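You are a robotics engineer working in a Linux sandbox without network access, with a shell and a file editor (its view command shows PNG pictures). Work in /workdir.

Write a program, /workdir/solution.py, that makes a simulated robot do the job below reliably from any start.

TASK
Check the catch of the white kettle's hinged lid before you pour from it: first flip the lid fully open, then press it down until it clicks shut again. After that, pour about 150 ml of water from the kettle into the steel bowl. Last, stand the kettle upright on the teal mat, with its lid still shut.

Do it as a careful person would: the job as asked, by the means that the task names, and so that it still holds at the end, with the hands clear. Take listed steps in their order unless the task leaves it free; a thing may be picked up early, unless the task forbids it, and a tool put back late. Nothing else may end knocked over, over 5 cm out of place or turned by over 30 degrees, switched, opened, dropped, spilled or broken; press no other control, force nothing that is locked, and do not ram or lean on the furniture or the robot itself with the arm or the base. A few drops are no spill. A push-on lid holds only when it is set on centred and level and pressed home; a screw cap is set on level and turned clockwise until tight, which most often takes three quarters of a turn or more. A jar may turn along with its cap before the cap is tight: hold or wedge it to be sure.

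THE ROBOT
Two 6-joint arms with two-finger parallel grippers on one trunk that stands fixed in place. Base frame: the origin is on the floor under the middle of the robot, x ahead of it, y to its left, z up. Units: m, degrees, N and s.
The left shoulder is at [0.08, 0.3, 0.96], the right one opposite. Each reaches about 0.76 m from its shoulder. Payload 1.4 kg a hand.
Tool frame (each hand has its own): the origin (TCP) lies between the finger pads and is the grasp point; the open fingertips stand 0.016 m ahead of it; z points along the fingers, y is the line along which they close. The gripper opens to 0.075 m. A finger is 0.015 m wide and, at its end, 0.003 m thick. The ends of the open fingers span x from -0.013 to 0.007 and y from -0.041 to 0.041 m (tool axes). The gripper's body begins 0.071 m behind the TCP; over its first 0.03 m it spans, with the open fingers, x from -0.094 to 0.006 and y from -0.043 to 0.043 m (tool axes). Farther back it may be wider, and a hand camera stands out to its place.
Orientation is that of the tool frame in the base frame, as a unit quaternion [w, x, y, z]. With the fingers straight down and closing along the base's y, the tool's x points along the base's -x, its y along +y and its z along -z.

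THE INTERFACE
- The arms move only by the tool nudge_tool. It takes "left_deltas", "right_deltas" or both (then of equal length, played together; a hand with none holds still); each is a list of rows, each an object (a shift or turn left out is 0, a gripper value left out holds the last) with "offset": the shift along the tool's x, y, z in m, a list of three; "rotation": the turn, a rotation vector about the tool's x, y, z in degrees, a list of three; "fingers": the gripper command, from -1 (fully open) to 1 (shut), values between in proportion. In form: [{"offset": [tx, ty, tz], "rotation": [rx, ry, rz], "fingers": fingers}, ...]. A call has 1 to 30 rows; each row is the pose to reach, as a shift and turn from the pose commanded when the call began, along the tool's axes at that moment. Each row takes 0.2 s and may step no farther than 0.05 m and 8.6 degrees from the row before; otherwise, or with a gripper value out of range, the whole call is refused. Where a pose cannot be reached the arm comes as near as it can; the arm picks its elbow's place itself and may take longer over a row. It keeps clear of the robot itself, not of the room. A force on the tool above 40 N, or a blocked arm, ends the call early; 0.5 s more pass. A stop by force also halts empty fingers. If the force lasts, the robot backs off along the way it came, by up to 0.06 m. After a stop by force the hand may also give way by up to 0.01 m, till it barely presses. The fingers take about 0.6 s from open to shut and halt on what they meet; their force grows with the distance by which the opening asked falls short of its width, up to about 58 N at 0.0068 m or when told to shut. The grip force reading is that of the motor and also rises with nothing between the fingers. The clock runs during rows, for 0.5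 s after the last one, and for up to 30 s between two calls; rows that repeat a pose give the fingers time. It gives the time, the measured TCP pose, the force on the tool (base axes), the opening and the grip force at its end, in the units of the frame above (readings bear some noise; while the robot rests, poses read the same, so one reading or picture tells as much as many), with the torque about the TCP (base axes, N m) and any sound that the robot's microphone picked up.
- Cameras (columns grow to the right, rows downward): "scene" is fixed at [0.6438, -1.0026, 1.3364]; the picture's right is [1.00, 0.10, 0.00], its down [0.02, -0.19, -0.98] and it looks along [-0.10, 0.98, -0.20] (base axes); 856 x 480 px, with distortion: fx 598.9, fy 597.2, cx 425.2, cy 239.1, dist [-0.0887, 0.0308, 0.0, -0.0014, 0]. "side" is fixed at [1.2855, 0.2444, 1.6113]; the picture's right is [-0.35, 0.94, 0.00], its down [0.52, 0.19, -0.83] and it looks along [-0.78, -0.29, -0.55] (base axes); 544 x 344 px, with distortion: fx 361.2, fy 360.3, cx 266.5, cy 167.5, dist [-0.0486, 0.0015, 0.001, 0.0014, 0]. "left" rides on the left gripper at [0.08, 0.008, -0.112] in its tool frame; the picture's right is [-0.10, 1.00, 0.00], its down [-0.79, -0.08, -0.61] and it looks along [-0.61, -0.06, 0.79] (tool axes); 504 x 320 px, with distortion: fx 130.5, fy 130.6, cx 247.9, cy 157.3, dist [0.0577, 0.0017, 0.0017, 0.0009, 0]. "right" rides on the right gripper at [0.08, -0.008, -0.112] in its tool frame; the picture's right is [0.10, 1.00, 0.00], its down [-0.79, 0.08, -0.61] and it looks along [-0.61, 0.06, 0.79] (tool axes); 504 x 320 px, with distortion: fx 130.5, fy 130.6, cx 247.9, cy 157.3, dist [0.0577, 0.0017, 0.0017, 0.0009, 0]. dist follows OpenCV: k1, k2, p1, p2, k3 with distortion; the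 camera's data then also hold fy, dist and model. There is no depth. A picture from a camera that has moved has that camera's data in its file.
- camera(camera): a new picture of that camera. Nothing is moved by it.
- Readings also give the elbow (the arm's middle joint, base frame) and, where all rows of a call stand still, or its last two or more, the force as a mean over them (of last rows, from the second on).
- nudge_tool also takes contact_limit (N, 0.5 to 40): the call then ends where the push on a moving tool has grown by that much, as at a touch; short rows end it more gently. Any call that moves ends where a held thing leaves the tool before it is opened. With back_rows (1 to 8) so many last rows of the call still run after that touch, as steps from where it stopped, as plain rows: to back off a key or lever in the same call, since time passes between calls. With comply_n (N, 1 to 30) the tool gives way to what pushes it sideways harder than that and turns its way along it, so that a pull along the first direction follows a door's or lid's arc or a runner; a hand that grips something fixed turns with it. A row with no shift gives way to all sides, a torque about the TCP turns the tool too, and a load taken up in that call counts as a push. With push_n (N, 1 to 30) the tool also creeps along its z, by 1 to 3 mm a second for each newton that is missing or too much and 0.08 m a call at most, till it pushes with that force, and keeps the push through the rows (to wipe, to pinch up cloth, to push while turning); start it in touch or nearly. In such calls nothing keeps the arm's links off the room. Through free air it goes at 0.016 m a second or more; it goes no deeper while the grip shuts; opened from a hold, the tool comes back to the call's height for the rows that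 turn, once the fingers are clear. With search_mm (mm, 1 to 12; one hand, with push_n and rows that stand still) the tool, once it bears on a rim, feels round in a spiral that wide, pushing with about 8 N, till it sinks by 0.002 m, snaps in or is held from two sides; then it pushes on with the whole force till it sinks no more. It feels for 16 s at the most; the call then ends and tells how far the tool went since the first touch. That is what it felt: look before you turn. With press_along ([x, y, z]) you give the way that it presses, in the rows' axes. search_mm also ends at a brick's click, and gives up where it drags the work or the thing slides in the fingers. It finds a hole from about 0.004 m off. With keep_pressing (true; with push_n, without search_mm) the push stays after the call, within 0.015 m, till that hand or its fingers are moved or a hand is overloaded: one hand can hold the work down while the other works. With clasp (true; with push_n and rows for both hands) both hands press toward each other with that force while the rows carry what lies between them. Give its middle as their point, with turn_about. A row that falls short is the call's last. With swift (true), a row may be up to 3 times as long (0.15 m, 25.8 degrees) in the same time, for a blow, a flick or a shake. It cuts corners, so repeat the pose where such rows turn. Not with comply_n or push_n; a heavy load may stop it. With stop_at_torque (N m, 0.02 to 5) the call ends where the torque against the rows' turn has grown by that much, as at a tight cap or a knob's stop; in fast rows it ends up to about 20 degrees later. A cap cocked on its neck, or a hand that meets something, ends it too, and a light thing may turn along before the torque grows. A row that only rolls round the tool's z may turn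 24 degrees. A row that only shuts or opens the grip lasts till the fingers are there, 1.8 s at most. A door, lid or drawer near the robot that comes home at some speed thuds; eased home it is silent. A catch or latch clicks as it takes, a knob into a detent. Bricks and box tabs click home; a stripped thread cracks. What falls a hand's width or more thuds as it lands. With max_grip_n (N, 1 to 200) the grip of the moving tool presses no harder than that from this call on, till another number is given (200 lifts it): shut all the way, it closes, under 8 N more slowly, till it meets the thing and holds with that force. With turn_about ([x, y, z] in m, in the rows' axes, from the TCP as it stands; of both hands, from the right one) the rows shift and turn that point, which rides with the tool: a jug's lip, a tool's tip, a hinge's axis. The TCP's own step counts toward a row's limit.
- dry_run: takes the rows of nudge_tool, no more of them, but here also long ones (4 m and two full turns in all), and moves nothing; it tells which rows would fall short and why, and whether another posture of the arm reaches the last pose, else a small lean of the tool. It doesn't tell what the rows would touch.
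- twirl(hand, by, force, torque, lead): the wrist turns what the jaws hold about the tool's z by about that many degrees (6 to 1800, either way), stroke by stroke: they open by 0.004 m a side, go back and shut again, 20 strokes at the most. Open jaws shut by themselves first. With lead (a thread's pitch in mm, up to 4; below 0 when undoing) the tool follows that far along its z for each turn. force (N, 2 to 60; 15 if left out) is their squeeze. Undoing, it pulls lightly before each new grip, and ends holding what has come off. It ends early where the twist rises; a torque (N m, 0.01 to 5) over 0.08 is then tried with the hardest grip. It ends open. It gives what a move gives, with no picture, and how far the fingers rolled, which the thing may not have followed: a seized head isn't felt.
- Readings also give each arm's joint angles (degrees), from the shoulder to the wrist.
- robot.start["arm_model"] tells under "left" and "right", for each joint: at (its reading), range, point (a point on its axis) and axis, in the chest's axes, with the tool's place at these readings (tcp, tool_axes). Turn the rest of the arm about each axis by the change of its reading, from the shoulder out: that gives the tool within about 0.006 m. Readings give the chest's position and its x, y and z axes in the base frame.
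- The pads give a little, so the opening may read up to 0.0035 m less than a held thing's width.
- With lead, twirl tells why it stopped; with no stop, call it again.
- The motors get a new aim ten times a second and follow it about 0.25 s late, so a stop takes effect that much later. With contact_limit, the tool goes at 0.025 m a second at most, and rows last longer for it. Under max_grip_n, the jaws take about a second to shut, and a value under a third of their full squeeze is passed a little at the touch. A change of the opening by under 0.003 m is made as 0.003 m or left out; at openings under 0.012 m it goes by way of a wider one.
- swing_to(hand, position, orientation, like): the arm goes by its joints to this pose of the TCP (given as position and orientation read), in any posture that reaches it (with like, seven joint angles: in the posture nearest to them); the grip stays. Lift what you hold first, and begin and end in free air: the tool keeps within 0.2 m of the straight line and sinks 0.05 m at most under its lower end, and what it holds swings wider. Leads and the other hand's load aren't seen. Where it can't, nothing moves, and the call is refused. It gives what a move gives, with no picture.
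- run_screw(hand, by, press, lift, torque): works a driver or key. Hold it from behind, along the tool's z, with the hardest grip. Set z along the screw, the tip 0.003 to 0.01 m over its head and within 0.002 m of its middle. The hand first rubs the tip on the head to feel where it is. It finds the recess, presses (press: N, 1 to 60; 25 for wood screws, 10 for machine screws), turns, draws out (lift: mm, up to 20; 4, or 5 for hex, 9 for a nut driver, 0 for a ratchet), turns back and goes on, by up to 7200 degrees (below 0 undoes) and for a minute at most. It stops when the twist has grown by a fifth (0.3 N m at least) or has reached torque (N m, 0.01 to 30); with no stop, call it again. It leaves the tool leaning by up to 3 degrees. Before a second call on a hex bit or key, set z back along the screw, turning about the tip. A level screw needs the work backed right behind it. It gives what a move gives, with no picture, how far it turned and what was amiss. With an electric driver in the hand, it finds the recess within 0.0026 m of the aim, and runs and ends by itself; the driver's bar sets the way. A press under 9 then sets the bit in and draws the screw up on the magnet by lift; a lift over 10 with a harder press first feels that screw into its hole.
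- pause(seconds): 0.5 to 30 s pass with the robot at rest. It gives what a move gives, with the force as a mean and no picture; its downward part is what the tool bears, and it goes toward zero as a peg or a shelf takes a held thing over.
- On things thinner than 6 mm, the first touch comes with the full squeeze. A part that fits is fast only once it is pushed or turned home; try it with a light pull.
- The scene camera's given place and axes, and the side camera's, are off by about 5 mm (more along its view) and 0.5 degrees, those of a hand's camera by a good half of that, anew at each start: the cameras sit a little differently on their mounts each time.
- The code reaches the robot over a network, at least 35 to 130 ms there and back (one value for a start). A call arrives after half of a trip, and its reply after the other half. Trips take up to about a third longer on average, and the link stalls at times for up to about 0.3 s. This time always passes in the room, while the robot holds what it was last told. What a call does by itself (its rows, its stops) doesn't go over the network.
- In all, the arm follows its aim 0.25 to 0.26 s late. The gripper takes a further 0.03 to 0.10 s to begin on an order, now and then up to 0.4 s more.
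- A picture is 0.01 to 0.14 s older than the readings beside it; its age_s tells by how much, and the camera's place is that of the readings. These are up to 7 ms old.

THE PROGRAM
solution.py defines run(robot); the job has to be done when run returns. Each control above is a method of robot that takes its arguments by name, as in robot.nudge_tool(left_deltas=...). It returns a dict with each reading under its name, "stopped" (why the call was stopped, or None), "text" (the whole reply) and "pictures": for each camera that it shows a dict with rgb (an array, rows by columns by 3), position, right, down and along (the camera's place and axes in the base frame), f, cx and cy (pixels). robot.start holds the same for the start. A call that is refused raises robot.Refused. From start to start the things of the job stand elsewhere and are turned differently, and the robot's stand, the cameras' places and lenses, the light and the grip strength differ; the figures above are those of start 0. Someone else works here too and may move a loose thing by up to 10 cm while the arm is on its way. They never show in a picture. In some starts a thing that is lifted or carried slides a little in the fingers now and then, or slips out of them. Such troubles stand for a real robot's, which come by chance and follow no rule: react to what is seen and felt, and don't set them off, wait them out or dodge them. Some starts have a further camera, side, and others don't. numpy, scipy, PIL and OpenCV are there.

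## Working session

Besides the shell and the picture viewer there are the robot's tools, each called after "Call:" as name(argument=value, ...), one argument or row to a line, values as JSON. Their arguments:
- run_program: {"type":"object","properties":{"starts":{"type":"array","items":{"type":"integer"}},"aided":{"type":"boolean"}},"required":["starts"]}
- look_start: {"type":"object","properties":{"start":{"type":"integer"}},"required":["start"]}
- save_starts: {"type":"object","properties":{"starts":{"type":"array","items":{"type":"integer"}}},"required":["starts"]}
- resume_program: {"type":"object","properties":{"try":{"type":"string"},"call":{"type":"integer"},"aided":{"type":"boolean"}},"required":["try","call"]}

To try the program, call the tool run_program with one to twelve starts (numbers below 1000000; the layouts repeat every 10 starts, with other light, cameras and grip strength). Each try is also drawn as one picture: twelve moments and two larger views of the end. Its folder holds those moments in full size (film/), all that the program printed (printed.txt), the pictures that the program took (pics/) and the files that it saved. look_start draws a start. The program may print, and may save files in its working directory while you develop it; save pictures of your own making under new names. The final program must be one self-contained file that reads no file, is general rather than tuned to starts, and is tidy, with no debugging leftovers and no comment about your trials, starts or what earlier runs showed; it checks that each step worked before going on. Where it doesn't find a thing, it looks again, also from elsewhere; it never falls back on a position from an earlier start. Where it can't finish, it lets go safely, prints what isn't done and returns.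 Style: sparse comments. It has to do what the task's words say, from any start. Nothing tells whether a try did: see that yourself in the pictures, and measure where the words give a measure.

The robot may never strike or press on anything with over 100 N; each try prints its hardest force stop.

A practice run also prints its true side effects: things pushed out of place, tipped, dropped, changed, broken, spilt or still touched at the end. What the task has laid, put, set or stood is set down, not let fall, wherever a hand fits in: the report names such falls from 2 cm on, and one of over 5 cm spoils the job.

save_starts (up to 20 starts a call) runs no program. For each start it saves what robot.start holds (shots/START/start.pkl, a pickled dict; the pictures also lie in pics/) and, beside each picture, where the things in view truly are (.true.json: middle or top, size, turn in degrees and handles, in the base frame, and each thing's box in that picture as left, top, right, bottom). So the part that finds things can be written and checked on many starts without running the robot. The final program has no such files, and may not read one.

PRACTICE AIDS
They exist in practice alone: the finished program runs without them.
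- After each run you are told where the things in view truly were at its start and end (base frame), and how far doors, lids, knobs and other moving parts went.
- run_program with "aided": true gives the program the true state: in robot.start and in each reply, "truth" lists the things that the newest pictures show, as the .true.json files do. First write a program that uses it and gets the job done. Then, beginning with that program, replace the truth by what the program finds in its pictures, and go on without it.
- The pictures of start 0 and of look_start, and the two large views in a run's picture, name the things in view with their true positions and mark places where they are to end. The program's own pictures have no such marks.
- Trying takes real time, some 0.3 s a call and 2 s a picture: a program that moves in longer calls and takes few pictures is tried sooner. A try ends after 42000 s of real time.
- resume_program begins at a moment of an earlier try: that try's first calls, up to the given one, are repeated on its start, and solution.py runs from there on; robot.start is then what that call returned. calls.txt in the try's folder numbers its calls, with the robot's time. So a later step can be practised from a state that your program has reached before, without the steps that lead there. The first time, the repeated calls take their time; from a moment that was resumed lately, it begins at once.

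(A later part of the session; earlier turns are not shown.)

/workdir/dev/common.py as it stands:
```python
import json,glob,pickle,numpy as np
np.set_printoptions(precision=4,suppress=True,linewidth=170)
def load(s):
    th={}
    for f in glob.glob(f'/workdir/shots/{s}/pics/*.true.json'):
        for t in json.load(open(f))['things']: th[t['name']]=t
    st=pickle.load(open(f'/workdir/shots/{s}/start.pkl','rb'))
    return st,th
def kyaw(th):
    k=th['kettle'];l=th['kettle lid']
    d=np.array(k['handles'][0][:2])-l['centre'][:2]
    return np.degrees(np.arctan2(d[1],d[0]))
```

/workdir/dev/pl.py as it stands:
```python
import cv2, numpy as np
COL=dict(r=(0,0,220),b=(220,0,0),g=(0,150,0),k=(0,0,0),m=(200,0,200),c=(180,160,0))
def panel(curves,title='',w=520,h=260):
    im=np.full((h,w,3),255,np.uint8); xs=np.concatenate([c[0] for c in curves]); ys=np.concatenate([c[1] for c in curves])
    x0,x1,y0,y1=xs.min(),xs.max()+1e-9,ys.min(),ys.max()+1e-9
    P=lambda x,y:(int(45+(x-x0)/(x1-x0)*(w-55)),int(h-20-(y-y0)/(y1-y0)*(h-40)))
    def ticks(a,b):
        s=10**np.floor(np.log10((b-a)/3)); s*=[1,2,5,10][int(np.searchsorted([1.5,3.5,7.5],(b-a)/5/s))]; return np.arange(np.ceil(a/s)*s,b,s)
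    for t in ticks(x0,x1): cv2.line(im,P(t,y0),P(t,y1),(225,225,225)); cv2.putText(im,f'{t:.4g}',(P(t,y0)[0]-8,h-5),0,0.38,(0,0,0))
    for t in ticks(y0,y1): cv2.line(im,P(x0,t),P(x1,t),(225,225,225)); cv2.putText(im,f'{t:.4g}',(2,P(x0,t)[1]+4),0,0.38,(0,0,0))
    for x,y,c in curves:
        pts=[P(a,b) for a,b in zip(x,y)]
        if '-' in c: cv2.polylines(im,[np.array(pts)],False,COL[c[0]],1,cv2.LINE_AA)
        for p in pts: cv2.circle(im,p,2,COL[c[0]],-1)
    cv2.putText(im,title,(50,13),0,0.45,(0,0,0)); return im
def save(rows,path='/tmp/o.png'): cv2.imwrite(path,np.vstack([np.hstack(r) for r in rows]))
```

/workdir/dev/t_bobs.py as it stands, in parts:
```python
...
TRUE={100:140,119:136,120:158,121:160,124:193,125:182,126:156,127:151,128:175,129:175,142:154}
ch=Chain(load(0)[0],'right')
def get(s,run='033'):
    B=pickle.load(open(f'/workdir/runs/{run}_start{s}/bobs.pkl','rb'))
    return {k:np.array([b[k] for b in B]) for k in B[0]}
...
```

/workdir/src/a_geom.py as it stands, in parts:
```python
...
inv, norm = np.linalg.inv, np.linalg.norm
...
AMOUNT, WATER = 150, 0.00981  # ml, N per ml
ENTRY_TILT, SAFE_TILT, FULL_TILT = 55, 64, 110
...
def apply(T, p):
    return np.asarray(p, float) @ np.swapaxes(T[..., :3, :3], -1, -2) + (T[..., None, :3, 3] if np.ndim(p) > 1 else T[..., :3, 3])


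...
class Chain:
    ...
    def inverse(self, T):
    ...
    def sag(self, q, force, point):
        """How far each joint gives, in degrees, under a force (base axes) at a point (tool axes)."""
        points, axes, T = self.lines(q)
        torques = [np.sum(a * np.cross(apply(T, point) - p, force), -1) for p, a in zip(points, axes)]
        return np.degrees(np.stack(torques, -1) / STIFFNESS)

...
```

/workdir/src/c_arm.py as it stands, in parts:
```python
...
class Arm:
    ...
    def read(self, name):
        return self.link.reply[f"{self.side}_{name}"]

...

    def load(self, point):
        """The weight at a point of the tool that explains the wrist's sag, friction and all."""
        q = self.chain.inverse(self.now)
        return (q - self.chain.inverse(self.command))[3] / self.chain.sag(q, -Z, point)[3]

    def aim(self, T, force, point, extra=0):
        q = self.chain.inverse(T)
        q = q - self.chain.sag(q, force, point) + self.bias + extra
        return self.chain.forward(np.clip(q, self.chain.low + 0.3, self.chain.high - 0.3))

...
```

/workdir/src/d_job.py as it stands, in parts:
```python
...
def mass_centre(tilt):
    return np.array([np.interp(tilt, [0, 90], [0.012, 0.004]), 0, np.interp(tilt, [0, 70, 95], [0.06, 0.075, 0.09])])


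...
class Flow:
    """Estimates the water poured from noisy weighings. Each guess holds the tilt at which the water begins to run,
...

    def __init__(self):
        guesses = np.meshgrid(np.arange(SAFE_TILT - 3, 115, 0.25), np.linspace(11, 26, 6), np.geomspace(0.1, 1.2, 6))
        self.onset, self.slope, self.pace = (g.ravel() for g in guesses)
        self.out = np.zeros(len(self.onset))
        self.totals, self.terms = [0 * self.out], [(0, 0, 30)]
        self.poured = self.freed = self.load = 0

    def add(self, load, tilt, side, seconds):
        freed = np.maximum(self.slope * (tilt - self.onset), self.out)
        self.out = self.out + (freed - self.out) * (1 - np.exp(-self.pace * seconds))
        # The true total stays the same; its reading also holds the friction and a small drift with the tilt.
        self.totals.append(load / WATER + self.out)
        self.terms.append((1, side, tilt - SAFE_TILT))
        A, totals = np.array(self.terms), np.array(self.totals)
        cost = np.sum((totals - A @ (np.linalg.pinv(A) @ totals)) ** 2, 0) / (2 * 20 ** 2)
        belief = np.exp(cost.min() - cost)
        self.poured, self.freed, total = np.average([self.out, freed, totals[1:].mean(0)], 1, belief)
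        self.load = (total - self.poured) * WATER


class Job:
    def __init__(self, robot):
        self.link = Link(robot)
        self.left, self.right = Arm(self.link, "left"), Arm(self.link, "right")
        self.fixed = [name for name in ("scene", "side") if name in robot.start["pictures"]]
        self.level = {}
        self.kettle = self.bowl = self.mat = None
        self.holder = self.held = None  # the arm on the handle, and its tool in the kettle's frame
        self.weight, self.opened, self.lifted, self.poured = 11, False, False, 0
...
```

```bash
cd /workdir/src; cat a_geom.py b_see.py
```

```text
"""Checks the kettle's lid catch, pours 150 ml into the bowl and stands the kettle on the mat.

Poses are 4 x 4 matrices. The kettle's frame has its origin under the middle of the lid and x toward the handle.
"""
import contextlib
import copy

import cv2
import numpy as np
from scipy.spatial.transform import Rotation

X, Y, Z = np.eye(3)
inv, norm = np.linalg.inv, np.linalg.norm

TABLE = 0.9
KNOB = np.array([-0.0124, 0, 0.2206])
HINGE = np.array([0.059, 0, 0.199])
SPOUT = np.array([-0.082, 0, 0.195])
BOWL_RADIUS, BOWL_HEIGHT = 0.13, 0.125
MAT_HALF, MAT_HEIGHT = 0.0925, 0.006
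STIFFNESS = np.array([80, 80, 80, 10, 10, 10])  # N m per radian, shoulder to wrist
JOINT_SPREAD = np.array([1.5, 2.5, 2.5, 3, 3, 5])  # degrees by which their readings may be off
HALF_OPEN = -0.3
LOW, HIGH = 0.045, 0.165  # heights at which the kettle is carried
AMOUNT, WATER = 150, 0.00981  # ml, N per ml
ENTRY_TILT, SAFE_TILT, FULL_TILT = 55, 64, 110


class Trouble(Exception):
    pass


class Refusal(Trouble):
    pass


# ---- geometry

def unit(v):
    return np.asarray(v, float) / norm(v, axis=-1, keepdims=True)


def wrap(deg):
    return (deg + 180) % 360 - 180


def radial(deg):
    a = np.radians(deg)
    return np.stack([np.cos(a), np.sin(a), np.zeros_like(a)], -1)


def heading(v):
    return np.degrees(np.arctan2(v[..., 1], v[..., 0]))


def turn(axis, deg):
    vectors = np.multiply.outer(np.radians(deg), unit(axis))
    return Rotation.from_rotvec(vectors.reshape(-1, 3)).as_matrix().reshape(vectors.shape + (3,))


def pose(R=np.eye(3), p=(0, 0, 0)):
    T = np.zeros(np.broadcast_shapes(np.shape(R)[:-2], np.shape(p)[:-1]) + (4, 4))
    T[..., :3, :3], T[..., :3, 3], T[..., 3, 3] = R, p, 1
    return T


def shift(T, d):
    return pose(T[..., :3, :3], T[..., :3, 3] + d)


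def about(point, axis, deg):
    R = turn(axis, deg)
    return pose(R, point - R @ point)


def apply(T, p):
    return np.asarray(p, float) @ np.swapaxes(T[..., :3, :3], -1, -2) + (T[..., None, :3, 3] if np.ndim(p) > 1 else T[..., :3, 3])


def twist(A, B):
    return Rotation.from_matrix(np.swapaxes(A[..., :3, :3], -1, -2) @ B[..., :3, :3]).as_rotvec()


def apart(A, B):
    return norm(A[..., :3, 3] - B[..., :3, 3], axis=-1), np.degrees(norm(twist(A, B), axis=-1))


def blend(A, B, t):
    t = np.asarray(t, float)[..., None]
    return pose(A[..., :3, :3] @ Rotation.from_rotvec(twist(A, B) * t).as_matrix(), A[..., :3, 3] * (1 - t) + B[..., :3, 3] * t)


def standing(place, yaw):
    return pose(turn(Z, yaw), place)


def yaw_of(T):
    return heading(T[..., :3, 0])


class Chain:
    """Kinematics of one arm: yaw, three pitches, wrist yaw, roll."""

    def __init__(self, start, side):
        model, used = start["arm_model"][side], [0, 1, 3, 4, 5, 6]
        chest = pose(np.array(start["chest axes"]).T, start["chest position"])
        self.at = np.array(model["at"])[used]
        self.low, self.high = np.array(model["range"])[used].T
        self.points = apply(chest, np.array(model["point"])[used])
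        self.axes = unit(np.array(model["axis"])[used] @ chest[:3, :3].T)
        self.tool = chest @ pose(Rotation.from_matrix(np.array(model["tool_axes"]).T).as_matrix(), model["tcp"])
        P, A, self.square = self.lines(np.array([0, 0, 90, 90, 90, 0.]))
        wrist = np.array([P[5][0], P[5][1], P[4][2]])
        self.wrist = apply(inv(self.square), wrist)
        self.signs = np.sign([A[0][2], A[4][0], A[5][2]])
        self.base, self.shoulder = P[0], P[1] - P[0]
        self.upper, self.fore, self.neck = norm(P[2] - P[1]), norm(P[3] - P[2]), norm(wrist - P[3])
        self.crook = np.degrees(np.arctan2(P[3][2] - P[2][2], P[3][0] - P[2][0]))

    def lines(self, q):
        """A point and the direction of each joint's axis, and the tool's pose."""
        T, points, axes = np.eye(4), [], []
        for i, (point, axis) in enumerate(zip(self.points, self.axes)):
            T = T @ about(point, axis, q[..., i] - self.at[i])
            points.append(apply(T, point))
            axes.append(T[..., :3, :3] @ axis)
        return points, axes, T @ self.tool

    def forward(self, q):
        return self.lines(np.asarray(q, float))[2]

    def inverse(self, T):
        w = apply(T, self.wrist) - self.base
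        R = turn(Z, -heading(w)) @ T[..., :3, :3]
        pitch = np.degrees(np.arctan2(R[..., 0, 2], R[..., 2, 2])) % 360
        side = np.degrees(np.arcsin(np.clip(R[..., 1, 2], -1, 1)))
        roll = yaw_of(turn(X, -side) @ turn(Y, 180 - pitch) @ R @ self.square[:3, :3].T)
        r = norm(w[..., :2], axis=-1) - self.shoulder[0] - self.neck * np.sin(np.radians(pitch))
        h = w[..., 2] - self.shoulder[2] - self.neck * np.cos(np.radians(pitch))
        bend = np.arccos(np.clip((r * r + h * h - self.upper ** 2 - self.fore ** 2) / (2 * self.upper * self.fore), -1, 1))
        lean = np.degrees(np.arctan2(r, h) - np.arctan2(self.fore * np.sin(bend), self.upper + self.fore * np.cos(bend)))
        elbow = np.degrees(bend) + self.crook
        return np.stack([heading(w) * self.signs[0], lean, elbow, wrap(pitch - lean - elbow),
                         90 + side * self.signs[1], roll * self.signs[2]], -1)

    def sag(self, q, force, point):
        """How far each joint gives, in degrees, under a force (base axes) at a point (tool axes)."""
        points, axes, T = self.lines(q)
        torques = [np.sum(a * np.cross(apply(T, point) - p, force), -1) for p, a in zip(points, axes)]
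        return np.degrees(np.stack(torques, -1) / STIFFNESS)

    def margin(self, T, force=None, point=None):
        """Degrees left to the nearest joint limit or to a stretched elbow, also for the command that bears a force."""
        q = self.inverse(T)
        postures = np.array([q] if force is None else [q, q - self.sag(q, force, point)])
        limits = np.minimum(postures - self.low, self.high - postures).min(-1)
        return np.minimum(limits, (postures[..., 2] - self.crook - 20) / 2).min(0)


# ---- seeing: known outlines are fitted to the edges in a picture

class View:
    """A picture with its camera; T takes camera coordinates to the base frame."""

    def __init__(self, picture):
        self.rgb = np.asarray(picture["rgb"], np.float32)[..., :3]
        axes = np.array([picture["right"], picture["down"], picture["along"]], float).T
        self.T = pose(Rotation.from_matrix(axes).as_matrix(), picture["position"])
        self.focal = np.array([picture["f"], picture.get("fy", picture["f"])])
        self.centre = np.array([picture["cx"], picture["cy"]])
        self.distortion = picture.get("dist", [0] * 5)
        self.size = np.array(self.rgb.shape[1::-1])
        gray = cv2.GaussianBlur(self.rgb.mean(2), (0, 0), 0.6)
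        self.gray = gray / np.float32(np.percentile(gray, 90))
        self.mask = np.zeros(gray.shape, np.uint8)

    def project(self, P):
        P = (P - self.T[:3, 3]) @ self.T[:3, :3]
        x, y = np.moveaxis(P[..., :2] / np.maximum(P[..., 2:], 1e-3), -1, 0)
        k1, k2, p1, p2, k3 = self.distortion
        r2 = np.minimum(x * x + y * y, 9 if k1 > 0 else 2.5)
        k = 1 + r2 * (k1 + r2 * (k2 + r2 * k3))
        bent = [x * k + 2 * p1 * x * y + p2 * (r2 + 2 * x * x), y * k + p1 * (r2 + 2 * y * y) + 2 * p2 * x * y]
        return np.stack(bent, -1) * self.focal + self.centre

    def shows(self, P):
        uv = self.project(P)
        ahead = (P - self.T[:3, 3]) @ self.T[:3, 2] > 0.02
        return ahead & np.all((uv > 3) & (uv < self.size - 4), -1) & (sample(self.mask, uv) == 0)

    def hide(self, P):
        hull = cv2.convexHull(self.project(P).round().astype(np.int32))
        cv2.fillConvexPoly(self.mask, hull, 255)
        cv2.polylines(self.mask, [hull], True, 255, 8)

    def hide_gripper(self, tool, opening):
        blocks = [[(x, y, z) for x in (-0.094, 0.006) for y in (-0.045, 0.045) for z in (-0.097, -0.069)],
                  [0.03 * e + (-0.044, 0, z) for e in radial(np.arange(0, 360, 20)) for z in (-0.09, -0.14)]]
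        finger = np.array([(0.003, 0, 0.017), (-0.011, 0, 0.017), (0.003, 0.004, 0.017), (-0.011, 0.004, 0.017),
                           (0.008, 0, -0.07), (0.008, 0.028, -0.065), (-0.09, 0, -0.06), (-0.09, 0.025, -0.06)])
        blocks += [(finger + opening / 2 * Y) * [1, s, 1] for s in (1, -1)]
        for block in blocks:
            self.hide(apply(tool, block))


def sample(image, uv):
    flat = np.asarray(uv, np.float32).reshape(-1, 2)
    grid = np.concatenate([flat, np.zeros((1024 - len(flat) % 1024, 2), np.float32)]).reshape(-1, 1024, 2)
    values = cv2.remap(image, grid, None, cv2.INTER_LINEAR, borderMode=cv2.BORDER_REPLICATE)
    return values.reshape((-1,) + image.shape[2:])[:len(flat)].reshape(uv.shape[:-1] + image.shape[2:])


def edges(points, across, polarity):
    """Outline samples as rows: point, direction across the edge, and 1 if brighter that way, -1 if darker, else 0."""
    return np.column_stack([points, unit(np.broadcast_to(across, points.shape)), np.full(len(points), polarity)])


def ring(radius, height, eye, polarity, toward, angles):
    """A level circle; toward is the way across it, as a radial and an upward part."""
    e = radial(angles)
    points = e * radius + height * Z
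    across = np.cross(np.cross(Z, e), eye - points)
    return edges(points, across * np.sign(np.sum(across * (toward[0] * e + toward[1] * Z), 1, keepdims=True) + 1e-12), polarity)


def limb(r, z, eye, polarity, centre=np.zeros(3)):
    """The silhouette of a body of revolution with this profile."""
    eye = eye - centre
    nr, nz = unit(np.column_stack([np.gradient(z), -np.gradient(r)])).T
    cos = (nr * r + nz * (z - eye[2])) / (nr * norm(eye[:2]) + 1e-9)
    r, z, nr, nz, cos = (v[np.abs(cos) < 1, None] for v in (r, z, nr, nz, cos))
    sides = [radial(heading(eye) + s * np.degrees(np.arccos(cos[:, 0]))) for s in (1, -1)]
    return np.concatenate([edges(e * r + z * Z + centre, e * nr + nz * Z, polarity) for e in sides])


def tube(line, radius, eye):
    along, sight = unit(np.gradient(line, axis=0)), eye - line
    toward = sight - along * np.sum(sight * along, 1, keepdims=True)
    distance = norm(toward, axis=1, keepdims=True)
    sideways, k = unit(np.cross(along, sight)), np.minimum(radius / distance, 0.9)
    keep = distance[:, 0] > 1.5 * radius
    normals = [s * np.sqrt(1 - k * k) * sideways + k * toward / distance for s in (1, -1)]
    return np.concatenate([edges((line + radius * n)[keep], n[keep], 1) for n in normals])


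def handle_line():
    corners = np.array([(0.063, 0, 0.177), (0.1194, 0, 0.1824), (0.1288, 0, 0.0489), (0.076, 0, 0.034)])
    t = np.linspace(0, 1, 6)[:, None]
    upper, lower = [(1 - t) ** 2 * c * unit(a - b) + t * t * c * unit(d - b) + b
                    for a, b, d, c in [(*corners[:3], 0.034), (*corners[1:], 0.028)]]
    return np.concatenate([np.linspace(corners[0], upper[0], 12)[:-1], upper, np.linspace(upper[-1], lower[0], 14)[1:-1],
                           lower, np.linspace(lower[-1], corners[3], 5)[1:-1]])


HANDLE = handle_line()
SHELL = np.array([r * e + z * Z for e in radial(np.arange(0, 360, 30)) for r, z in ((0.08, 0), (0.07, 0.1), (0.06, 0.2))])


def wall(z):
    return np.polyval(np.polyfit([0.02, 0.1, 0.18], [0.0776, 0.0703, 0.0606], 2), z)


def unhidden(E, eye, handle):
    P = E[:, :3]
    sight = unit(eye - P)
    Q = P[:, None] + sight[:, None] * np.arange(0.006, 0.2, 0.006)[:, None]
    r, z = norm(Q[..., :2], axis=-1), Q[..., 2]
    hidden = np.any((z > 0.001) & (z < 0.209 - 0.012 * (r / 0.058) ** 2) & (r < wall(np.clip(z, 0.02, 0.18)) - 0.0015), 1)
    if handle:
        v = HANDLE - P[:, None]
        t = np.sum(v * sight[:, None], 2)
        hidden |= np.any((t > 0.012) & (np.sum(v * v, 2) - t * t < 0.0102 ** 2), 1)
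    return E[~hidden]


def round_parts(eye, step, gap):
    """The kettle's wall, foot and lid, leaving out this many degrees to both sides of the spout."""
    angles = np.arange(0, 360, step)
    top = angles[(np.abs(angles - 180) >= gap) & (np.abs(wrap(angles)) >= gap / 2)]
    z, dome, e = np.arange(0.025, 0.166, step * 0.0016), np.linspace(1, 0.1, 30), radial(top)
    sight = eye - (0.0579 * e + 0.2 * Z)
    far = (np.sum(sight * e, 1) < 0) & (np.sum(sight * (0.42 * e + Z), 1) > 0)
    return [limb(wall(z), z, eye, 0), ring(0.0792, 0, eye, 1, (1, -1), angles), ring(0.0776, 0.0134, eye, 1, (0, 1), angles),
            ring(0.0583, 0.193, eye, -1, (0, 1), top), ring(0.0579, 0.2, eye, 1, (1, 1), top)[far],
            limb(0.0579 * dome, 0.2104 - 0.0104 * dome ** 2, eye, 1)]


def round_outline(eye):
    return unhidden(np.concatenate(round_parts(eye, 9, 0)), eye, False)


def kettle_outline(eye):
    head, z = np.radians(np.linspace(-80, 85, 12)), np.linspace(0.04, 0.143, 10)
    parts = round_parts(eye, 5, 40) + [tube(HANDLE[:14], 0.0114, eye), tube(HANDLE[14:], 0.0108, eye)]
    parts.append(limb(0.0117 * np.cos(head) ** 0.6, KNOB[2] + 0.0049 * np.sin(head), eye, 1, KNOB * X))
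    for e, s in ((radial(-113.1), -1), (radial(-92.5), 1)):  # the sides of the gauge
        if unit(eye - 0.07 * e - 0.1 * Z) @ e > 0.35:
            parts.append(edges(np.outer(wall(z) + 0.0005, e) + np.outer(z, Z), s * np.cross(Z, e), 1))
    return unhidden(np.concatenate(parts), eye, True)


def bowl_outline(eye):
    angles, z = np.arange(0, 360, 5), np.linspace(0.002, 0.11, 24)
    r = np.interp(z, [0, 0.012, 0.03, 0.042, 0.055, 0.07, 0.085, 0.1, 0.112],
                  [0.0563, 0.0696, 0.0882, 0.0986, 0.1065, 0.1128, 0.1172, 0.1195, 0.1207])
    facing = radial(angles) @ radial(heading(eye))
    return np.concatenate([ring(BOWL_RADIUS, 0.1235, eye, 0, (1, 0), angles), limb(r, z, eye, 0),
                           ring(0.1229, 0.12, eye, 0, (1, 0), angles[facing < 0.3]), ring(0.0563, 0, eye, 0, (1, 0), angles[facing > 0.6])])


def mat_outline(eye):
    return np.concatenate([edges(n * MAT_HALF + np.outer(np.linspace(-0.075, 0.075, 16), np.cross(Z, n))
                                 + Z * MAT_HEIGHT * (eye @ n < MAT_HALF), n, -1) for n in radial(np.arange(4) * 90)])


def finger_outline(eye, opening):
    back = np.linspace(0.003, 0.06, 22)
    outer = np.column_stack([0.002 + 0.1 * back, np.interp(back, [0, 0.0205, 0.066], [0.0052, 0.0074, 0.0209]), 0.016 - back])
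    inner = np.column_stack([-0.0085 - 0.75 * back, 0.0003 + 0.03 * back, 0.016 - back])[1:-3]
    lines = [((line + opening / 2 * Y) * [1, s, 1], s * out) for s in (1, -1) for line, out in ((outer, 1), (inner, -1))]
    return np.concatenate([edges(P, sign * np.cross(eye - P, np.gradient(P, axis=0)), 1) for P, sign in lines])


def match(view, T, outline, reach):
    """Looks across each sample in view for an edge. Gives the points, the normals in the picture,
    the edges' offsets and the offsets to be tolerated (pixels), and the edges' strengths."""
    E = outline(apply(inv(T), view.T[:3, 3]))
    E = E[view.shows(apply(T, E[:, :3]))]
    P = apply(T, E[:, :3])
    uv = view.project(P)
    per_metre = (view.project(P + 1e-4 * E[:, 3:6] @ T[:3, :3].T) - uv) / 1e-4 + 1e-9
    n = unit(per_metre)
    slack = np.hypot(0.65, 0.0005 * norm(per_metre, axis=1))
    steps = np.arange(-reach - 1.5, reach + 1.51, 0.5)
    grid = uv[:, None, None] + steps[:, None, None] * n[:, None, None] + np.array([[-1], [0], [1]]) * (n[:, ::-1] * [1, -1])[:, None, None]
    line = sample(view.gray, grid).mean(2)
    g = line[:, 4:] - line[:, :-4]
    g = np.where(E[:, 6:] == 0, np.abs(g), g * E[:, 6:])
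    left, g, right, steps = g[:, :-2], g[:, 1:-1], g[:, 2:], steps[3:-3]
    peak = (g >= right) & (g > left)
    best = np.arange(len(P)), np.argmax(np.where(peak, np.minimum(g, 0.2) * np.exp(-0.7 * (steps / reach) ** 2), -1), 1)
    offset = steps[best[1]] + 0.25 * np.clip((left - right) / (left - 2 * g + right - 1e-9), -1, 1)[best]
    return P, n, offset, slack, (np.clip((g - 0.015) / 0.07, 0, 1) * peak)[best]


def fit(view, outline, prior, spread, reaches, pivot=(0, 0, 0.1)):
    """Refines a pose, whose spread is given in its own axes (m, degrees). Gives it with the share of the outline found."""
    spread = np.array(spread) * np.r_[1, 1, 1, np.radians([1, 1, 1])]

    def at(x):
        return prior @ pose(p=pivot) @ pose(Rotation.from_rotvec(x[3:]).as_matrix(), x[:3]) @ inv(pose(p=pivot))

    x = np.zeros(6)
    for reach in reaches:
        P, n, offset, slack, strength = match(view, at(x), outline, reach)
        if len(P) < 20:
            return at(x), 0
        own, uv = apply(inv(at(x)), P), view.project(P)
        J = np.stack([np.sum((view.project(apply(at(x + d), own)) - uv) * n, 1) / 1e-5 for d in np.eye(6) * 1e-5], 1)
        step = np.zeros(6)
        for scale in np.array([0.8, 0.5, 0.3, 0.3]) * reach:
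            weight = 0.15 * strength / slack ** 2 / (1 + ((offset - J @ step) / np.maximum(scale, slack)) ** 2) ** 2
            step = np.linalg.solve((J.T * weight) @ J + np.diag(spread ** -2), (J.T * weight) @ offset - x / spread ** 2)
        x = x + step
    return at(x), np.mean(strength * np.exp(-0.5 * ((offset - J @ step) / slack) ** 2))


def best_of(fits):
    return max(fits, key=lambda f: f[1])


def yaw_scores(view, T, yaws):
    """How well the kettle's outline agrees with the picture when it is turned about the axis of T."""
    scores = []
    for yaw in yaws:
        _, _, offset, slack, strength = match(view, T @ standing((0, 0, 0), yaw - yaw_of(T)), kettle_outline, 4)
        scores.append(np.sum(strength * np.exp(-0.1 * (offset / slack) ** 2) - 0.35))
    return np.array(scores)


PLACES = np.array([(x, y, TABLE) for x in np.arange(0.3, 0.95, 0.008) for y in np.arange(-0.6, 0.6, 0.008)])
CORNERS = np.array([(0, 0, 0)] + [(x, y, z) for x in (-1, 1) for y in (-1, 1) for z in (-1, 1)])
FIXED_SPREAD = [0.02, 0.02, 0.012, 0.5, 0.5, 8]
HAND_SPREAD = [0.015, 0.015, 0.015, 3, 3, 4]
MOUNT_SPREAD = [0.005, 0.004, 0.005, 0.3, 0.3, 0.3]


def find_near(view, K):
    """Finds the kettle in a hand camera's picture, searching ever farther round where it is expected."""
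    T, score = fit(view, kettle_outline, K, HAND_SPREAD, (6, 4, 3, 3, 3))
    for size, reaches in ((0.011, (12, 8, 6, 4, 3, 3)), (0.024, (24, 16, 12, 8, 6, 4, 3, 3))):
        if score < 0.66:
            T, score = best_of([(T, score)] + [fit(view, kettle_outline, K @ pose(p=size * d), HAND_SPREAD, reaches) for d in CORNERS])
    fits = [fit(view, kettle_outline, T @ standing((0, 0, 0), a), HAND_SPREAD, (8, 5, 3, 3)) for a in range(-18, 19, 6)]
    return max(fits, key=lambda f: yaw_scores(view, f[0], [yaw_of(f[0])])[0] - 0.4 * abs(wrap(yaw_of(f[0]) - yaw_of(T))))


def find_round(view, outline, last=None):
    """Searches the table for an upright body of revolution, unless it still stands about where it was last."""
    if last is not None:
        T, score = fit(view, outline, pose(p=last), FIXED_SPREAD, (12, 8, 6, 4, 3, 2))
        if score > 0.5:
            return T, score
    eye = view.T[:3, 3] - PLACES
    E = outline(np.array([np.median(norm(eye[:, :2], axis=1)), 0, eye[0, 2]]))
    T = standing(PLACES, heading(eye))
    P = apply(T, E[:, :3])
    uv = view.project(P)
    n = unit(view.project(apply(T, E[:, :3] + 1e-4 * E[:, 3:6])) - uv + 1e-12)
    soft = np.log(cv2.GaussianBlur(view.gray, (0, 0), 1.8) + 0.15)
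    slope = sample(np.dstack([cv2.Sobel(soft, -1, 1, 0), cv2.Sobel(soft, -1, 0, 1)]) / 8, uv)
    across, along = np.sum(slope * n, -1), np.abs(np.sum(slope * n[..., ::-1] * [1, -1], -1))
    evidence = np.where(E[:, 6] == 0, (np.abs(across) - 0.7 * along) / 0.03, (across * E[:, 6] - 0.7 * along) / 0.08)
    score = np.mean(np.clip(evidence, -0.3, 1) * view.shows(P), 1)
    fits = []
    for _ in range(4):
        place = PLACES[np.argmax(score)]
        score[norm(PLACES - place, axis=1) < 0.04] = -1
        fits.append(fit(view, outline, pose(p=place), FIXED_SPREAD, (6, 4, 3, 2, 2)))
    return best_of(fits)


def find_mat(view, kettle):
    r, g, b = [c / np.median(c) for c in cv2.GaussianBlur(view.rgb, (0, 0), 0.7).transpose(2, 0, 1)]
    view = copy.deepcopy(view)
    view.gray = np.clip(((g + b) / 2 - r - np.abs(g - b)) / (g + b + 0.1), 0, 0.3).astype(np.float32) * 1.5
    view.hide(apply(kettle, SHELL))
    teal = ((sample(view.gray, view.project(PLACES)) > 0.2) & view.shows(PLACES)).reshape(-1, 150).astype(np.float32)
    if teal.sum() < 12:
        return np.eye(4), 0
    near = PLACES[(teal.ravel() > 0) & (norm(PLACES - PLACES[np.argmax(cv2.blur(teal, (23, 23)))], axis=1) < 0.2)]
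    starts = [standing(np.r_[centre, TABLE], yaw) for yaw in range(0, 90, 15)
              for centre in (near[:, :2].mean(0), cv2.minEnclosingCircle(near[:, :2].astype(np.float32))[0])]
    return best_of([fit(view, mat_outline, T, [0.03, 0.03, 0.002, 0.3, 0.3, 15], (12, 8, 6, 4, 3, 2), (0, 0, 0)) for T in starts])
```

```bash
cd /workdir/dev; cat t_dose.py t_bobs.py t_law4.py t_comb2.py
```

```text
import sys; sys.path.insert(0,'/workdir/dev')
for f in ('a_geom.py','b_see.py','c_arm.py','d_job.py'): exec(open('/workdir/src/'+f).read())
from common import *
import time
class Fake:
    class Refused(Exception): pass
    def __init__(s,st,rng,onset,slope,k,noise): s.start=dict(st); s.t=0; s.out=0; s.__dict__.update(rng=rng,onset=onset,slope=slope,k=k,noise=noise); s.tilt=64; s.z=0; s.maxt=0; s.log=[]
    def swing_to(s,hand,position,orientation,like):
        ch=s.job.right.chain; qc=np.delete(like,2); held=s.job.held; q=qc
        side=np.sign(position[2]-s.z) ; s.z=position[2]
        for _ in range(4): q=qc+ch.sag(q,-(10.8-s.out*WATER)*Z,apply(inv(held),mass_centre(s.tilt)))
        tilt=np.degrees(np.arccos((ch.forward(q)@inv(held))[2,2]))
        for t in np.linspace(s.tilt,tilt,8):
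            ex=max(s.slope*(t-s.onset)-s.out,0); s.out+=min(ex,0.1*s.k*ex*(ex/50)**0.5)
        s.tilt=tilt; s.t+=0.8; s.maxt=max(s.maxt,tilt)
        w=10.8-s.out*WATER+0.55*side+s.rng.normal()*s.noise
        for _ in range(4): q=qc+ch.sag(q,-w*Z,apply(inv(held),mass_centre(s.tilt)))
        T=ch.forward(q); s.log.append((s.t,tilt,s.out,s.job.poured))
        return {'right_position':T[:3,3],'right_orientation':np.roll(Rotation.from_matrix(T[:3,:3]).as_quat(),1),'text':'','stopped':None,'time_s':s.t}
st,th=load(2); rng=np.random.default_rng(0)
def one(onset,slope,k,noise):
    r=Fake(st,rng,onset,slope,k,noise); j=Job(r); r.job=j
    j.bowl=np.array([.546,-.155,.9]); j.holder=j.right; j.held=handle_grasp('right')[0]; j.right.force=-11*Z
    j.check_grip=lambda:None; j.bowl_has_moved=lambda:False
    j.dose(-75,150); return r,j
if __name__=='__main__':
  t0=time.time(); r,j=one(83,17,0.4,0.25); print(np.round(r.log,1).tolist(),time.time()-t0)
  for k in (0.1,0.25,0.6,2):
    for onset,slope in ((70,20),(80,17),(88,14)):
        R=[one(onset,slope,k,0.25) for _ in range(8)]
        o=np.array([r.out for r,j in R]); e=np.array([j.poured-r.out for r,j in R])
        print(k,onset,slope,'out',o.mean().round(),o.std().round(),o.min().round(),o.max().round(),'est err',e.mean().round(),e.std().round(),'time',np.mean([r.t for r,j in R]).round(),'maxtilt',np.mean([r.maxt for r,j in R]).round())
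import sys; sys.path.insert(0,'/workdir/dev')
for f in ('a_geom.py','b_see.py','c_arm.py','d_job.py'): exec(open('/workdir/src/'+f).read())
from common import *
import pickle
np.set_printoptions(precision=2,suppress=True,linewidth=220)
TRUE={100:140,119:136,120:158,121:160,124:193,125:182,126:156,127:151,128:175,129:175,142:154}
ch=Chain(load(0)[0],'right')
def get(s,run='033'):
    B=pickle.load(open(f'/workdir/runs/{run}_start{s}/bobs.pkl','rb'))
    return {k:np.array([b[k] for b in B]) for k in B[0]}
if __name__=='__main__':
  for s in TRUE:
    D=get(s); q=D['q']; lag=q-D['cmd']; a=slice(0,10); b=slice(-10,None)
    com=lambda H,t:np.array([apply(inv(h),mass_centre(x)) for h,x in zip(H,t)])
    def loads(H,err=0): return np.array([l/ch.sag(qq+err,-Z,c) for l,qq,c in zip(lag,q,com(H,D['tilt']*0+64))])
    L1=loads(D['held']); L0=loads([D['held'][0]]*len(q)); L2=loads([D['held'][0]]*len(q),D['error'][0])
    d=lambda L:(L[a].mean(0)-L[b].mean(0))/WATER
    c=com(D['held'],D['tilt']*0+64)*1000
    print(s,'true',TRUE[s],'upd',d(L1)[3].round(),'const',d(L0)[1:].round(),'err',d(L2)[3].round(),'| W',L0[a].mean(0)[1:],'q',q[0].round(),'lever',(ch.sag(q[0],-Z,c[0]/1000)*STIFFNESS*np.pi/180*1000).round(),'dcom',(c[-1]-c[0]).round(1))
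from t_bobs import *
from pl import *
import warnings; warnings.simplefilter('ignore')
np.set_printoptions(precision=1)
w=np.array([0,0,0.9,1,0,0])
def prep(s,run='033'):
    D=get(s,run); q=np.delete(D['joints'],2,1); err=D['error'][0]; n=len(q)
    D['dc']=np.diff(D['cmd'],axis=0,prepend=D['cmd'][:1]); gap=np.r_[True,np.abs(np.diff(D['tilt']))>5]; D['ok']=~(gap&(D['tilt']>70))
    for i in np.where(gap)[0]: D['dc'][i]=D['cmd'][i]-D['cmd'][min(i+1,n-1)]
    c=np.array([0.006,0,0.074]); lev=lambda qq,h,c:ch.sag(qq+err,-Z,apply(inv(h),c))@w
    D['lev']=np.array([lev(qq,h,c) for qq,h in zip(q,D['held'])]); D['L']=(q-D['cmd'])@w/D['lev']
    D['sens']=np.array([lev(qq,h,c+0.001*Z) for qq,h in zip(q,D['held'])])/D['lev']-1
    D['y0']=(D['L'][:10].mean()-D['L'])/WATER
    return D
def sim(D,on,slope,rate,n):
    P=0*on; out=[]; th=D['tilt']; prev=th[0]
    for t,dt in zip(th,D['seconds']):
        if prev-t>5: path=[(prev,0.45),(prev-3,0.15)]
        elif t-prev>5: path=[(t-3,0.9),(t-2,0.4),(t,0.4)]
        else: path=[(prev,dt-0.45),(t,0.45)]
        for x,d in path:
            for _ in range(4):
                ex=np.maximum(slope*(x-on)-P,0); P=P+np.minimum(ex,rate*(ex/50)**n*d/4)
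        out.append(P); prev=t
    return np.array(out)
DD={s:prep(s) for s in TRUE}; ON=np.arange(76,95,0.1)
def feats(D,p):
    u=D['tilt']-D['tilt'][:10].mean(); S=-D['sens']*11/WATER
    return np.column_stack([S*u/25,S*(u/25)**2,S*p/150,u/25,p/150,D['dc'][:,2],D['dc'][:,3],(u/25)**2,D['side']*u/25])
def fitall(par,cols):
    c=np.zeros(len(cols)); Ps={s:sim(D,ON,*par) for s,D in DD.items()}; pp={s:0*D['y0'] for s,D in DD.items()}
    for it in range(10):
        A=[];b=[];R=[]
        for s,D in DD.items():
            k=D['ok']; wt=np.where(D['tilt']<68,1/8,1/13)[k]; N=np.column_stack([wt,wt*D['side'][k]]); Pr=np.eye(k.sum())-N@np.linalg.pinv(N)
            F=feats(D,pp[s])[:,cols]; y=D['y0']-F@c; cost=((Pr@((y[k,None]-Ps[s][k])*wt[:,None]))**2).sum(0); i=np.argmin(cost); pp[s]=Ps[s][:,i]
            A.append(Pr@(F[k]*wt[:,None])); b.append(Pr@((D['y0']-pp[s])[k]*wt)); R.append((s,ON[i],cost[i],pp[s],pp[s][k]+(Pr@((y-pp[s])[k]*wt))/wt))
        c=np.linalg.lstsq(np.vstack(A),np.concatenate(b),rcond=None)[0]
    e=np.array([r[3][-1]-TRUE[r[0]] for r in R])
    print(par,cols,'c',c,'cost',round(sum(r[2] for r in R)),'err',e.round(),e.mean().round(1),e.std().round(1),'on',np.array([r[1] for r in R])); return R
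if __name__=='__main__':
  for cols in ([3],[0],[1],[1,3],[1,7],[1,3,5,6],[1,2,3,5,6],[0,1,2,3,4,5,6,7,8]): fitall((21,18,1),cols)
  for slope in (17,21,25,30):
    for rate,n in ((8,1),(13,1),(20,1),(35,1),(13,1.5),(13,2.5)): fitall((slope,rate,n),[1,3,5,6])
  R=fitall((21,18,1),[1,3,5,6]); P=[]
  for s,on,cost,p,y in R:
    D=DD[s]; x=np.arange(len(p)); P.append(panel([(x[D['ok']],y,'b-'),(x,p,'r-'),(x,np.maximum(21*(D['tilt']-on),0),'g-')],f'{s} true {TRUE[s]} onset {on:.1f}',h=340))
  P.append(P[0]*0+255); save([P[i:i+3] for i in range(0,12,3)])
from t_bobs import *
import warnings; warnings.simplefilter('ignore')
np.set_printoptions(precision=1)
DD={s:get(s) for s in TRUE}; tr=np.array(list(TRUE.values()))
for src in ('q','joints'):
  for hm in ('const','upd','ends'):
    for w in ([0,0,1],[0,0.6,1],[0,1,1],[0,1.3,1],[0.5,1,1],[1,1,1]):
        E=[];W=[]
        for s,D in DD.items():
            q=D['q'] if src=='q' else np.delete(D['joints'],2,1); lag=q-D['cmd']; n=len(q)
            H={'const':[D['held'][0]]*n,'upd':D['held'],'ends':[D['held'][9]]*10+[D['held'][-1]]*(n-10)}[hm]
            lev=np.array([ch.sag(qq+D['error'][0],-Z,apply(inv(h),[0.006,0,0.074])) for qq,h in zip(q,H)])
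            L=(lag[:,1:4]@w)/(lev[:,1:4]@w); E.append((L[:10].mean()-L[-10:].mean())/WATER); W.append(L[:10].mean())
        e=np.array(E)-tr; print(src,hm,w,e.round(),'mean',e.mean().round(1),'sd',e.std().round(1),'W',np.mean(W).round(2),np.std(W).round(2))
```

```bash
cd /workdir/dev; timeout 500 python3 t_law4.py 2>&1 | cut -c1-250
```

```text
(21, 18, 1) [3] c [13.3] cost 1106 err [ -7.   1.  -8.   1.  -4.  10. -10.   7. -11.  -7.  -6.] -3.1 6.5 on [83.3 85.  81.5 86.2 83.2 84.9 84.3 82.5 84.7 83.9 84.7]
(21, 18, 1) [0] c [5.5] cost 1141 err [ -7.   1.  -8.   1.  -2.  10. -10.   7. -13.  -3.  -6.] -2.8 6.7 on [83.3 85.  81.5 86.2 83.1 84.9 84.3 82.5 84.8 83.7 84.7]
(21, 18, 1) [1] c [5.4] cost 1129 err [ -7.   3.  -8.   1.  -4.  10. -10.   7. -13.  -3.  -6.] -2.8 6.8 on [83.3 84.9 81.5 86.2 83.2 84.9 84.3 82.5 84.8 83.7 84.7]
(21, 18, 1) [1, 3] c [ 4.1 10.7] cost 1049 err [ -9.   3. -10.   1.  -4.   8. -10.   7. -11.  -5.  -6.] -3.3 6.5 on [83.4 84.9 81.6 86.2 83.2 85.  84.3 82.5 84.7 83.8 84.7]
(21, 18, 1) [1, 7] c [ 4. 10.] cost 1050 err [ -9.   1. -10.  -1.  -4.   8. -10.   7. -13.  -5.  -6.] -3.9 6.5 on [83.4 85.  81.6 86.3 83.2 85.  84.3 82.5 84.8 83.8 84.7]
(21, 18, 1) [1, 3, 5, 6] c [ 4.9 12.4 -7.3  4.3] cost 1000 err [-13.   3. -14.  -3.  -8.   3. -14.   3. -13.  -5.  -8.] -6.3 6.7 on [83.6 84.9 81.8 86.4 83.4 85.2 84.5 82.7 84.8 83.8 84.8]
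(21, 18, 1) [1, 2, 3, 5, 6] c [ 4.8 -0.4 12.  -7.7  3.4] cost 1000 err [-11.   3. -12.  -1.  -6.   5. -12.   3. -13.  -5.  -8.] -5.1 6.5 on [83.5 84.9 81.7 86.3 83.3 85.1 84.4 82.7 84.8 83.8 84.8]
(21, 18, 1) [0, 1, 2, 3, 4, 5, 6, 7, 8] c [ 9.9 -3.7  1.6 18.5 -8.1 -9.   9.6 -5.5  1.7] cost 976 err [-11.  11. -12.   1.  -4.   5. -12.   3.  -9.   3.  -4.] -2.5 7.5 on [83.5 84.5 81.7 86.2 83.2 85.1 84.4 82.7 84.6 83.4 84.6]
(17, 8, 1) [1, 3, 5, 6] c [ 3.2  4.8 -5.3  4.7] cost 1076 err [-10.   1. -13.  -1.  -7.   5. -11.   4. -11.  -6. -11.] -5.5 6.3 on [79.3 82.3 77.1 81.1 77.8 79.5 79.9 77.7 80.2 79.2 80.1]
(17, 13, 1) [1, 3, 5, 6] c [ 4.1  6.2 -7.3  2.4] cost 1014 err [-12.   1. -13.  -1.  -8.   5. -13.   3. -15.  -6.  -9.] -6.1 6.5 on [81.2 83.1 79.1 83.4 80.2 81.9 81.9 79.9 82.2 81.1 82.1]
(17, 20, 1) [1, 3, 5, 6] c [ 4.4  5.6 -6.7  2.8] cost 1007 err [-11.  -0. -13.  -2.  -9.   2. -12.   2. -17.  -7. -10.] -7.1 6.4 on [82.2 83.6 80.3 84.8 81.6 83.4 83.  81.2 83.4 82.2 83.5]
(17, 35, 1) [1, 3, 5, 6] c [ 4.   2.9 -5.7  3. ] cost 1047 err [-13.  -1. -14.  -1. -10.   3. -13.   2. -21. -10.  -9.] -7.8 7.2 on [82.9 84.1 81.2 85.8 82.5 84.3 83.8 82.1 84.4 82.9 84.4]
(17, 13, 1.5) [1, 3, 5, 6] c [ 4.1  5.5 -7.   2.3] cost 1010 err [-13.   0. -13.  -2.  -9.   3. -13.   2. -17.  -7. -10.] -6.9 6.5 on [81.3 82.8 79.3 83.8 80.6 82.4 82.  80.2 82.4 81.2 82.5]
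(17, 13, 2.5) [1, 3, 5, 6] c [ 3.8  2.9 -6.1  2.7] cost 1048 err [-13.  -1. -14.  -1. -11.   1. -13.   2. -20.  -9. -10.] -7.9 6.9 on [81.2 82.5 79.4 84.  80.8 82.6 82.  80.3 82.6 81.2 82.7]
(21, 8, 1) [1, 3, 5, 6] c [ 3.9 11.6 -5.2  6.8] cost 1035 err [-11.   3. -14.  -2.  -7.   4. -13.   3. -10.  -5.  -8.] -5.5 6.2 on [81.1 83.8 79.1 83.3 80.2 82.  81.9 79.8 82.2 81.3 81.8]
(21, 13, 1) [1, 3, 5, 6] c [ 4.7 12.6 -7.8  3.9] cost 1003 err [-12.   4. -13.  -3.  -8.   3. -14.   2. -11.  -4.  -7.] -5.7 6.4 on [82.8 84.5 80.9 85.4 82.4 84.2 83.7 81.8 83.9 83.  83.8]
(21, 20, 1) [1, 3, 5, 6] c [ 4.9 12.3 -6.9  4.9] cost 1001 err [-12.   2. -13.  -3.  -9.   3. -13.   2. -15.  -5.  -8.] -6.7 6.4 on [83.7 85.  82.  86.7 83.7 85.5 84.7 83.  85.1 84.  85.1]
(21, 35, 1) [1, 3, 5, 6] c [ 4.7  9.7 -6.6  4.4] cost 1035 err [-14.   3. -14.  -3.  -9.   2. -13.   1. -18.  -9.  -8.] -7.4 6.9 on [84.4 85.4 82.8 87.7 84.5 86.4 85.4 83.9 86.  84.7 86. ]
(21, 13, 1.5) [1, 3, 5, 6] c [ 4.7 11.7 -7.5  3.6] cost 1004 err [-12.   3. -13.  -3.  -9.   3. -14.   2. -15.  -5.  -8.] -6.3 6.6 on [82.9 84.3 81.2 85.9 82.9 84.7 83.9 82.2 84.3 83.2 84.3]
(21, 13, 2.5) [1, 3, 5, 6] c [ 4.4  9.  -6.6  3.9] cost 1036 err [-14.   3. -13.  -2.  -9.   1. -12.   1. -19.  -8.  -9.] -7.3 6.8 on [83.  84.1 81.3 86.2 83.1 85.  83.9 82.4 84.6 83.3 84.6]
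(25, 8, 1) [1, 3, 5, 6] c [ 4.2 16.3 -4.7  8.9] cost 1055 err [-12.   5. -14.  -2.  -7.   4. -14.   2.  -8.  -4.  -7.] -5.3 6.7 on [82.4 84.8 80.5 84.8 81.9 83.7 83.3 81.3 83.6 82.8 83.2]
(25, 13, 1) [1, 3, 5, 6] c [ 4.9 17.4 -6.5  6.8] cost 1043 err [-12.   6. -13.  -2.  -8.   4. -14.   2. -10.  -4.  -8.] -5.3 6.7 on [83.9 85.5 82.1 86.7 83.9 85.7 84.9 83.1 85.2 84.4 85.1]
(25, 20, 1) [1, 3, 5, 6] c [ 5.3 16.8 -7.4  5.6] cost 1047 err [-14.   6. -12.  -2.  -8.   4. -13.  -1. -11.  -5.  -7.] -5.7 6.6 on [84.8 85.9 83.1 87.9 85.1 86.9 85.8 84.3 86.2 85.3 86.2]
(25, 35, 1) [1, 3, 5, 6] c [ 5.  14.8 -6.3  6.4] cost 1077 err [-13.   5. -14.  -3.  -8.   2. -16.  -0. -15.  -7.  -8.] -7.0 6.9 on [85.3 86.4 83.9 88.9 85.9 87.8 86.6 85.1 87.1 85.9 87.1]
(25, 13, 1.5) [1, 3, 5, 6] c [ 5.1 16.5 -7.2  5.8] cost 1049 err [-13.   7. -14.  -3.  -9.   3. -15.   1. -12.  -6.  -7.] -6.1 7.1 on [84.1 85.3 82.5 87.3 84.5 86.3 85.2 83.6 85.6 84.7 85.6]
(25, 13, 2.5) [1, 3, 5, 6] c [ 4.8 13.5 -7.   5. ] cost 1077 err [-14.   7. -15.  -3.  -8.   2. -14.   2. -16.  -8.  -7.] -6.9 7.4 on [84.2 85.2 82.7 87.7 84.7 86.6 85.3 83.8 85.9 84.8 85.9]
(30, 8, 1) [1, 3, 5, 6] c [ 4.5 20.5 -4.3 10.6] cost 1108 err [-12.   8. -13.  -3.  -6.   3. -14.   0.  -5.  -5.  -7.] -4.7 6.5 on [83.5 85.7 81.7 86.2 83.4 85.3 84.5 82.7 84.8 84.2 84.5]
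(30, 13, 1) [1, 3, 5, 6] c [ 5.1 21.8 -5.5 10. ] cost 1122 err [-13.   8. -15.  -2.  -8.   4. -15.  -1.  -7.  -3.  -7.] -5.3 7.1 on [84.9 86.4 83.3 87.9 85.3 87.1 86.  84.4 86.3 85.6 86.2]
(30, 20, 1) [1, 3, 5, 6] c [ 5.6 21.1 -7.9  6.3] cost 1133 err [-11.  11. -14.  -2.  -6.   4. -16.   1. -11.  -3.  -5.] -4.8 7.7 on [85.6 86.7 84.2 89.  86.3 88.2 86.9 85.3 87.3 86.4 87.2]
(30, 35, 1) [1, 3, 5, 6] c [ 5.5 19.3 -7.4  6.7] cost 1158 err [-14.  12. -15.  -2.  -7.   0. -15.   0. -13.  -6.  -8.] -6.1 8.0 on [86.2 87.1 84.9 89.9 87.1 89.1 87.5 86.1 88.1 87.  88.1]
(30, 13, 1.5) [1, 3, 5, 6] c [ 5.3 21.1 -5.9  9.6] cost 1134 err [-13.   9. -16.  -4.  -8.   1. -14.  -2. -11.  -4.  -8.] -6.4 6.9 on [85.1 86.3 83.7 88.6 85.9 87.8 86.3 84.9 86.8 85.9 86.8]
(30, 13, 2.5) [1, 3, 5, 6] c [ 5.2 17.9 -7.5  6.3] cost 1159 err [-14.  11. -15.  -4. -10.   0. -15.  -0. -13.  -5.  -7.] -6.6 7.8 on [85.2 86.2 83.9 89.  86.2 88.1 86.5 85.1 87.1 86.  87.1]
(21, 18, 1) [1, 3, 5, 6] c [ 4.9 12.4 -7.3  4.3] cost 1000 err [-13.   3. -14.  -3.  -8.   3. -14.   3. -13.  -5.  -8.] -6.3 6.7 on [83.6 84.9 81.8 86.4 83.4 85.2 84.5 82.7 84.8 83.8 84.8]
```

```bash
cd /workdir/src; cp d_job.py ../tmp/d_job_ctx8.py; cp c_arm.py ../tmp/c_arm_ctx8.py; cp b_see.py ../tmp/b_see_ctx8.py
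python3 - <<'E'
import re
s=open('c_arm.py').read()
old=s[s.index('    def load(self, point):'):s.index('    def aim(self')]
new='''    def load(self, point):
        """The weight at a point of the tool that explains the sag of elbow and wrist, friction and all."""
        q, shares = np.delete(self.read("joint angles"), 2), np.array([0, 0, 0.9, 1, 0, 0])
        return (q - self.chain.inverse(self.command)) @ shares / (self.chain.sag(q + self.error, -Z, point) @ shares)

'''
open('c_arm.py','w').write(s.replace(old,new))
s=open('d_job.py').read()
s=s.replace("[0.06, 0.075, 0.09]","[0.06, 0.075, 0.079]")
old=s[s.index('    def __init__(self):\n        guesses'):s.index('class Job:')]
new='''    def __init__(self):
        guesses = np.meshgrid(np.arange(SAFE_TILT - 3, 115, 0.2), np.linspace(16, 23, 5), np.geomspace(0.22, 0.55, 5))
        self.onset, self.slope, self.pace = (g.ravel() for g in guesses)
        self.out = np.zeros(len(self.onset))
        self.totals, self.terms = [self.out - 12], [(0, 0, 30)]  # the drift to be expected
        self.poured = self.freed = self.load = 0

    def add(self, load, tilt, side, seconds):
        freed = np.maximum(self.slope * (tilt - self.onset), self.out)
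        self.out = self.out + (freed - self.out) * (1 - np.exp(-self.pace * seconds))
        # The true total stays the same; its reading also holds the friction and a small drift with the tilt.
        self.totals.append(load / WATER + self.out)
        self.terms.append((1, side, tilt - SAFE_TILT))
        A, totals = np.array(self.terms), np.array(self.totals)
        cost = np.sum((totals - A @ (np.linalg.pinv(A) @ totals)) ** 2, 0) / (2 * 12 ** 2)
        belief = np.exp(cost.min() - cost)
        self.poured, self.freed, total = np.average([self.out, freed, totals[1:].mean(0)], 1, belief)
        self.load = (total - self.poured) * WATER


'''
open('d_job.py','w').write(s.replace(old,new))
E
cat > ../dev/t_replay.py <<'E'
from t_bobs import *
import sys
run=sys.argv[1] if len(sys.argv)>1 else '033'
w=np.array([0,0,0.9,1,0,0]); E=[]
for s in TRUE:
    D=get(s,run); q=np.delete(D['joints'],2,1); fl=Flow(); P=[];F=[]
    L=np.array([(qq-c)@w/(ch.sag(qq+D['error'][0],-Z,apply(inv(h),mass_centre(t)))@w) for qq,c,h,t in zip(q,D['cmd'],D['held'],D['tilt'])])
    for l,t,sd,dt in zip(L,D['tilt'],D['side'],D['seconds']): fl.add(l,t,sd,dt); P.append(fl.poured); F.append(fl.freed)
    br=np.where(np.diff(D['tilt'])<-5)[0]
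    print(s,'true',TRUE[s],'final',round(P[-1]),'direct',round((L[:10].mean()-L[-10:].mean())/WATER),'breaks',[(int(b),round(P[b]),round(F[b]),round(P[min(b+10,len(P)-1)]),round((L[:10].mean()-L[b+1:b+11].mean())/WATER)) for b in br]); E.append(P[-1]-TRUE[s])
print(np.mean(E),np.std(E))
E
cd ../dev; python3 t_replay.py
```

```text
100 true 140 final 133 direct 131 breaks [(35, 127, 150, 133, 131)]
119 true 136 final 131 direct 124 breaks [(42, 101, 106, 112, 115), (58, 138, 147, 131, 124)]
120 true 158 final 149 direct 149 breaks [(34, 147, 181, 149, 149)]
121 true 160 final 158 direct 159 breaks [(36, 140, 193, 158, 159)]
124 true 193 final 187 direct 194 breaks [(35, 165, 189, 187, 194)]
125 true 182 final 189 direct 189 breaks [(36, 185, 215, 189, 189)]
126 true 156 final 147 direct 141 breaks [(35, 159, 195, 147, 141)]
127 true 151 final 155 direct 148 breaks [(34, 164, 205, 155, 148)]
128 true 175 final 161 direct 162 breaks [(34, 133, 165, 132, 130), (46, 157, 182, 161, 162)]
129 true 175 final 169 direct 173 breaks [(37, 157, 182, 169, 173)]
142 true 154 final 149 direct 143 breaks [(34, 146, 182, 149, 143)]
-4.735517604865234 5.7143432238374645
```

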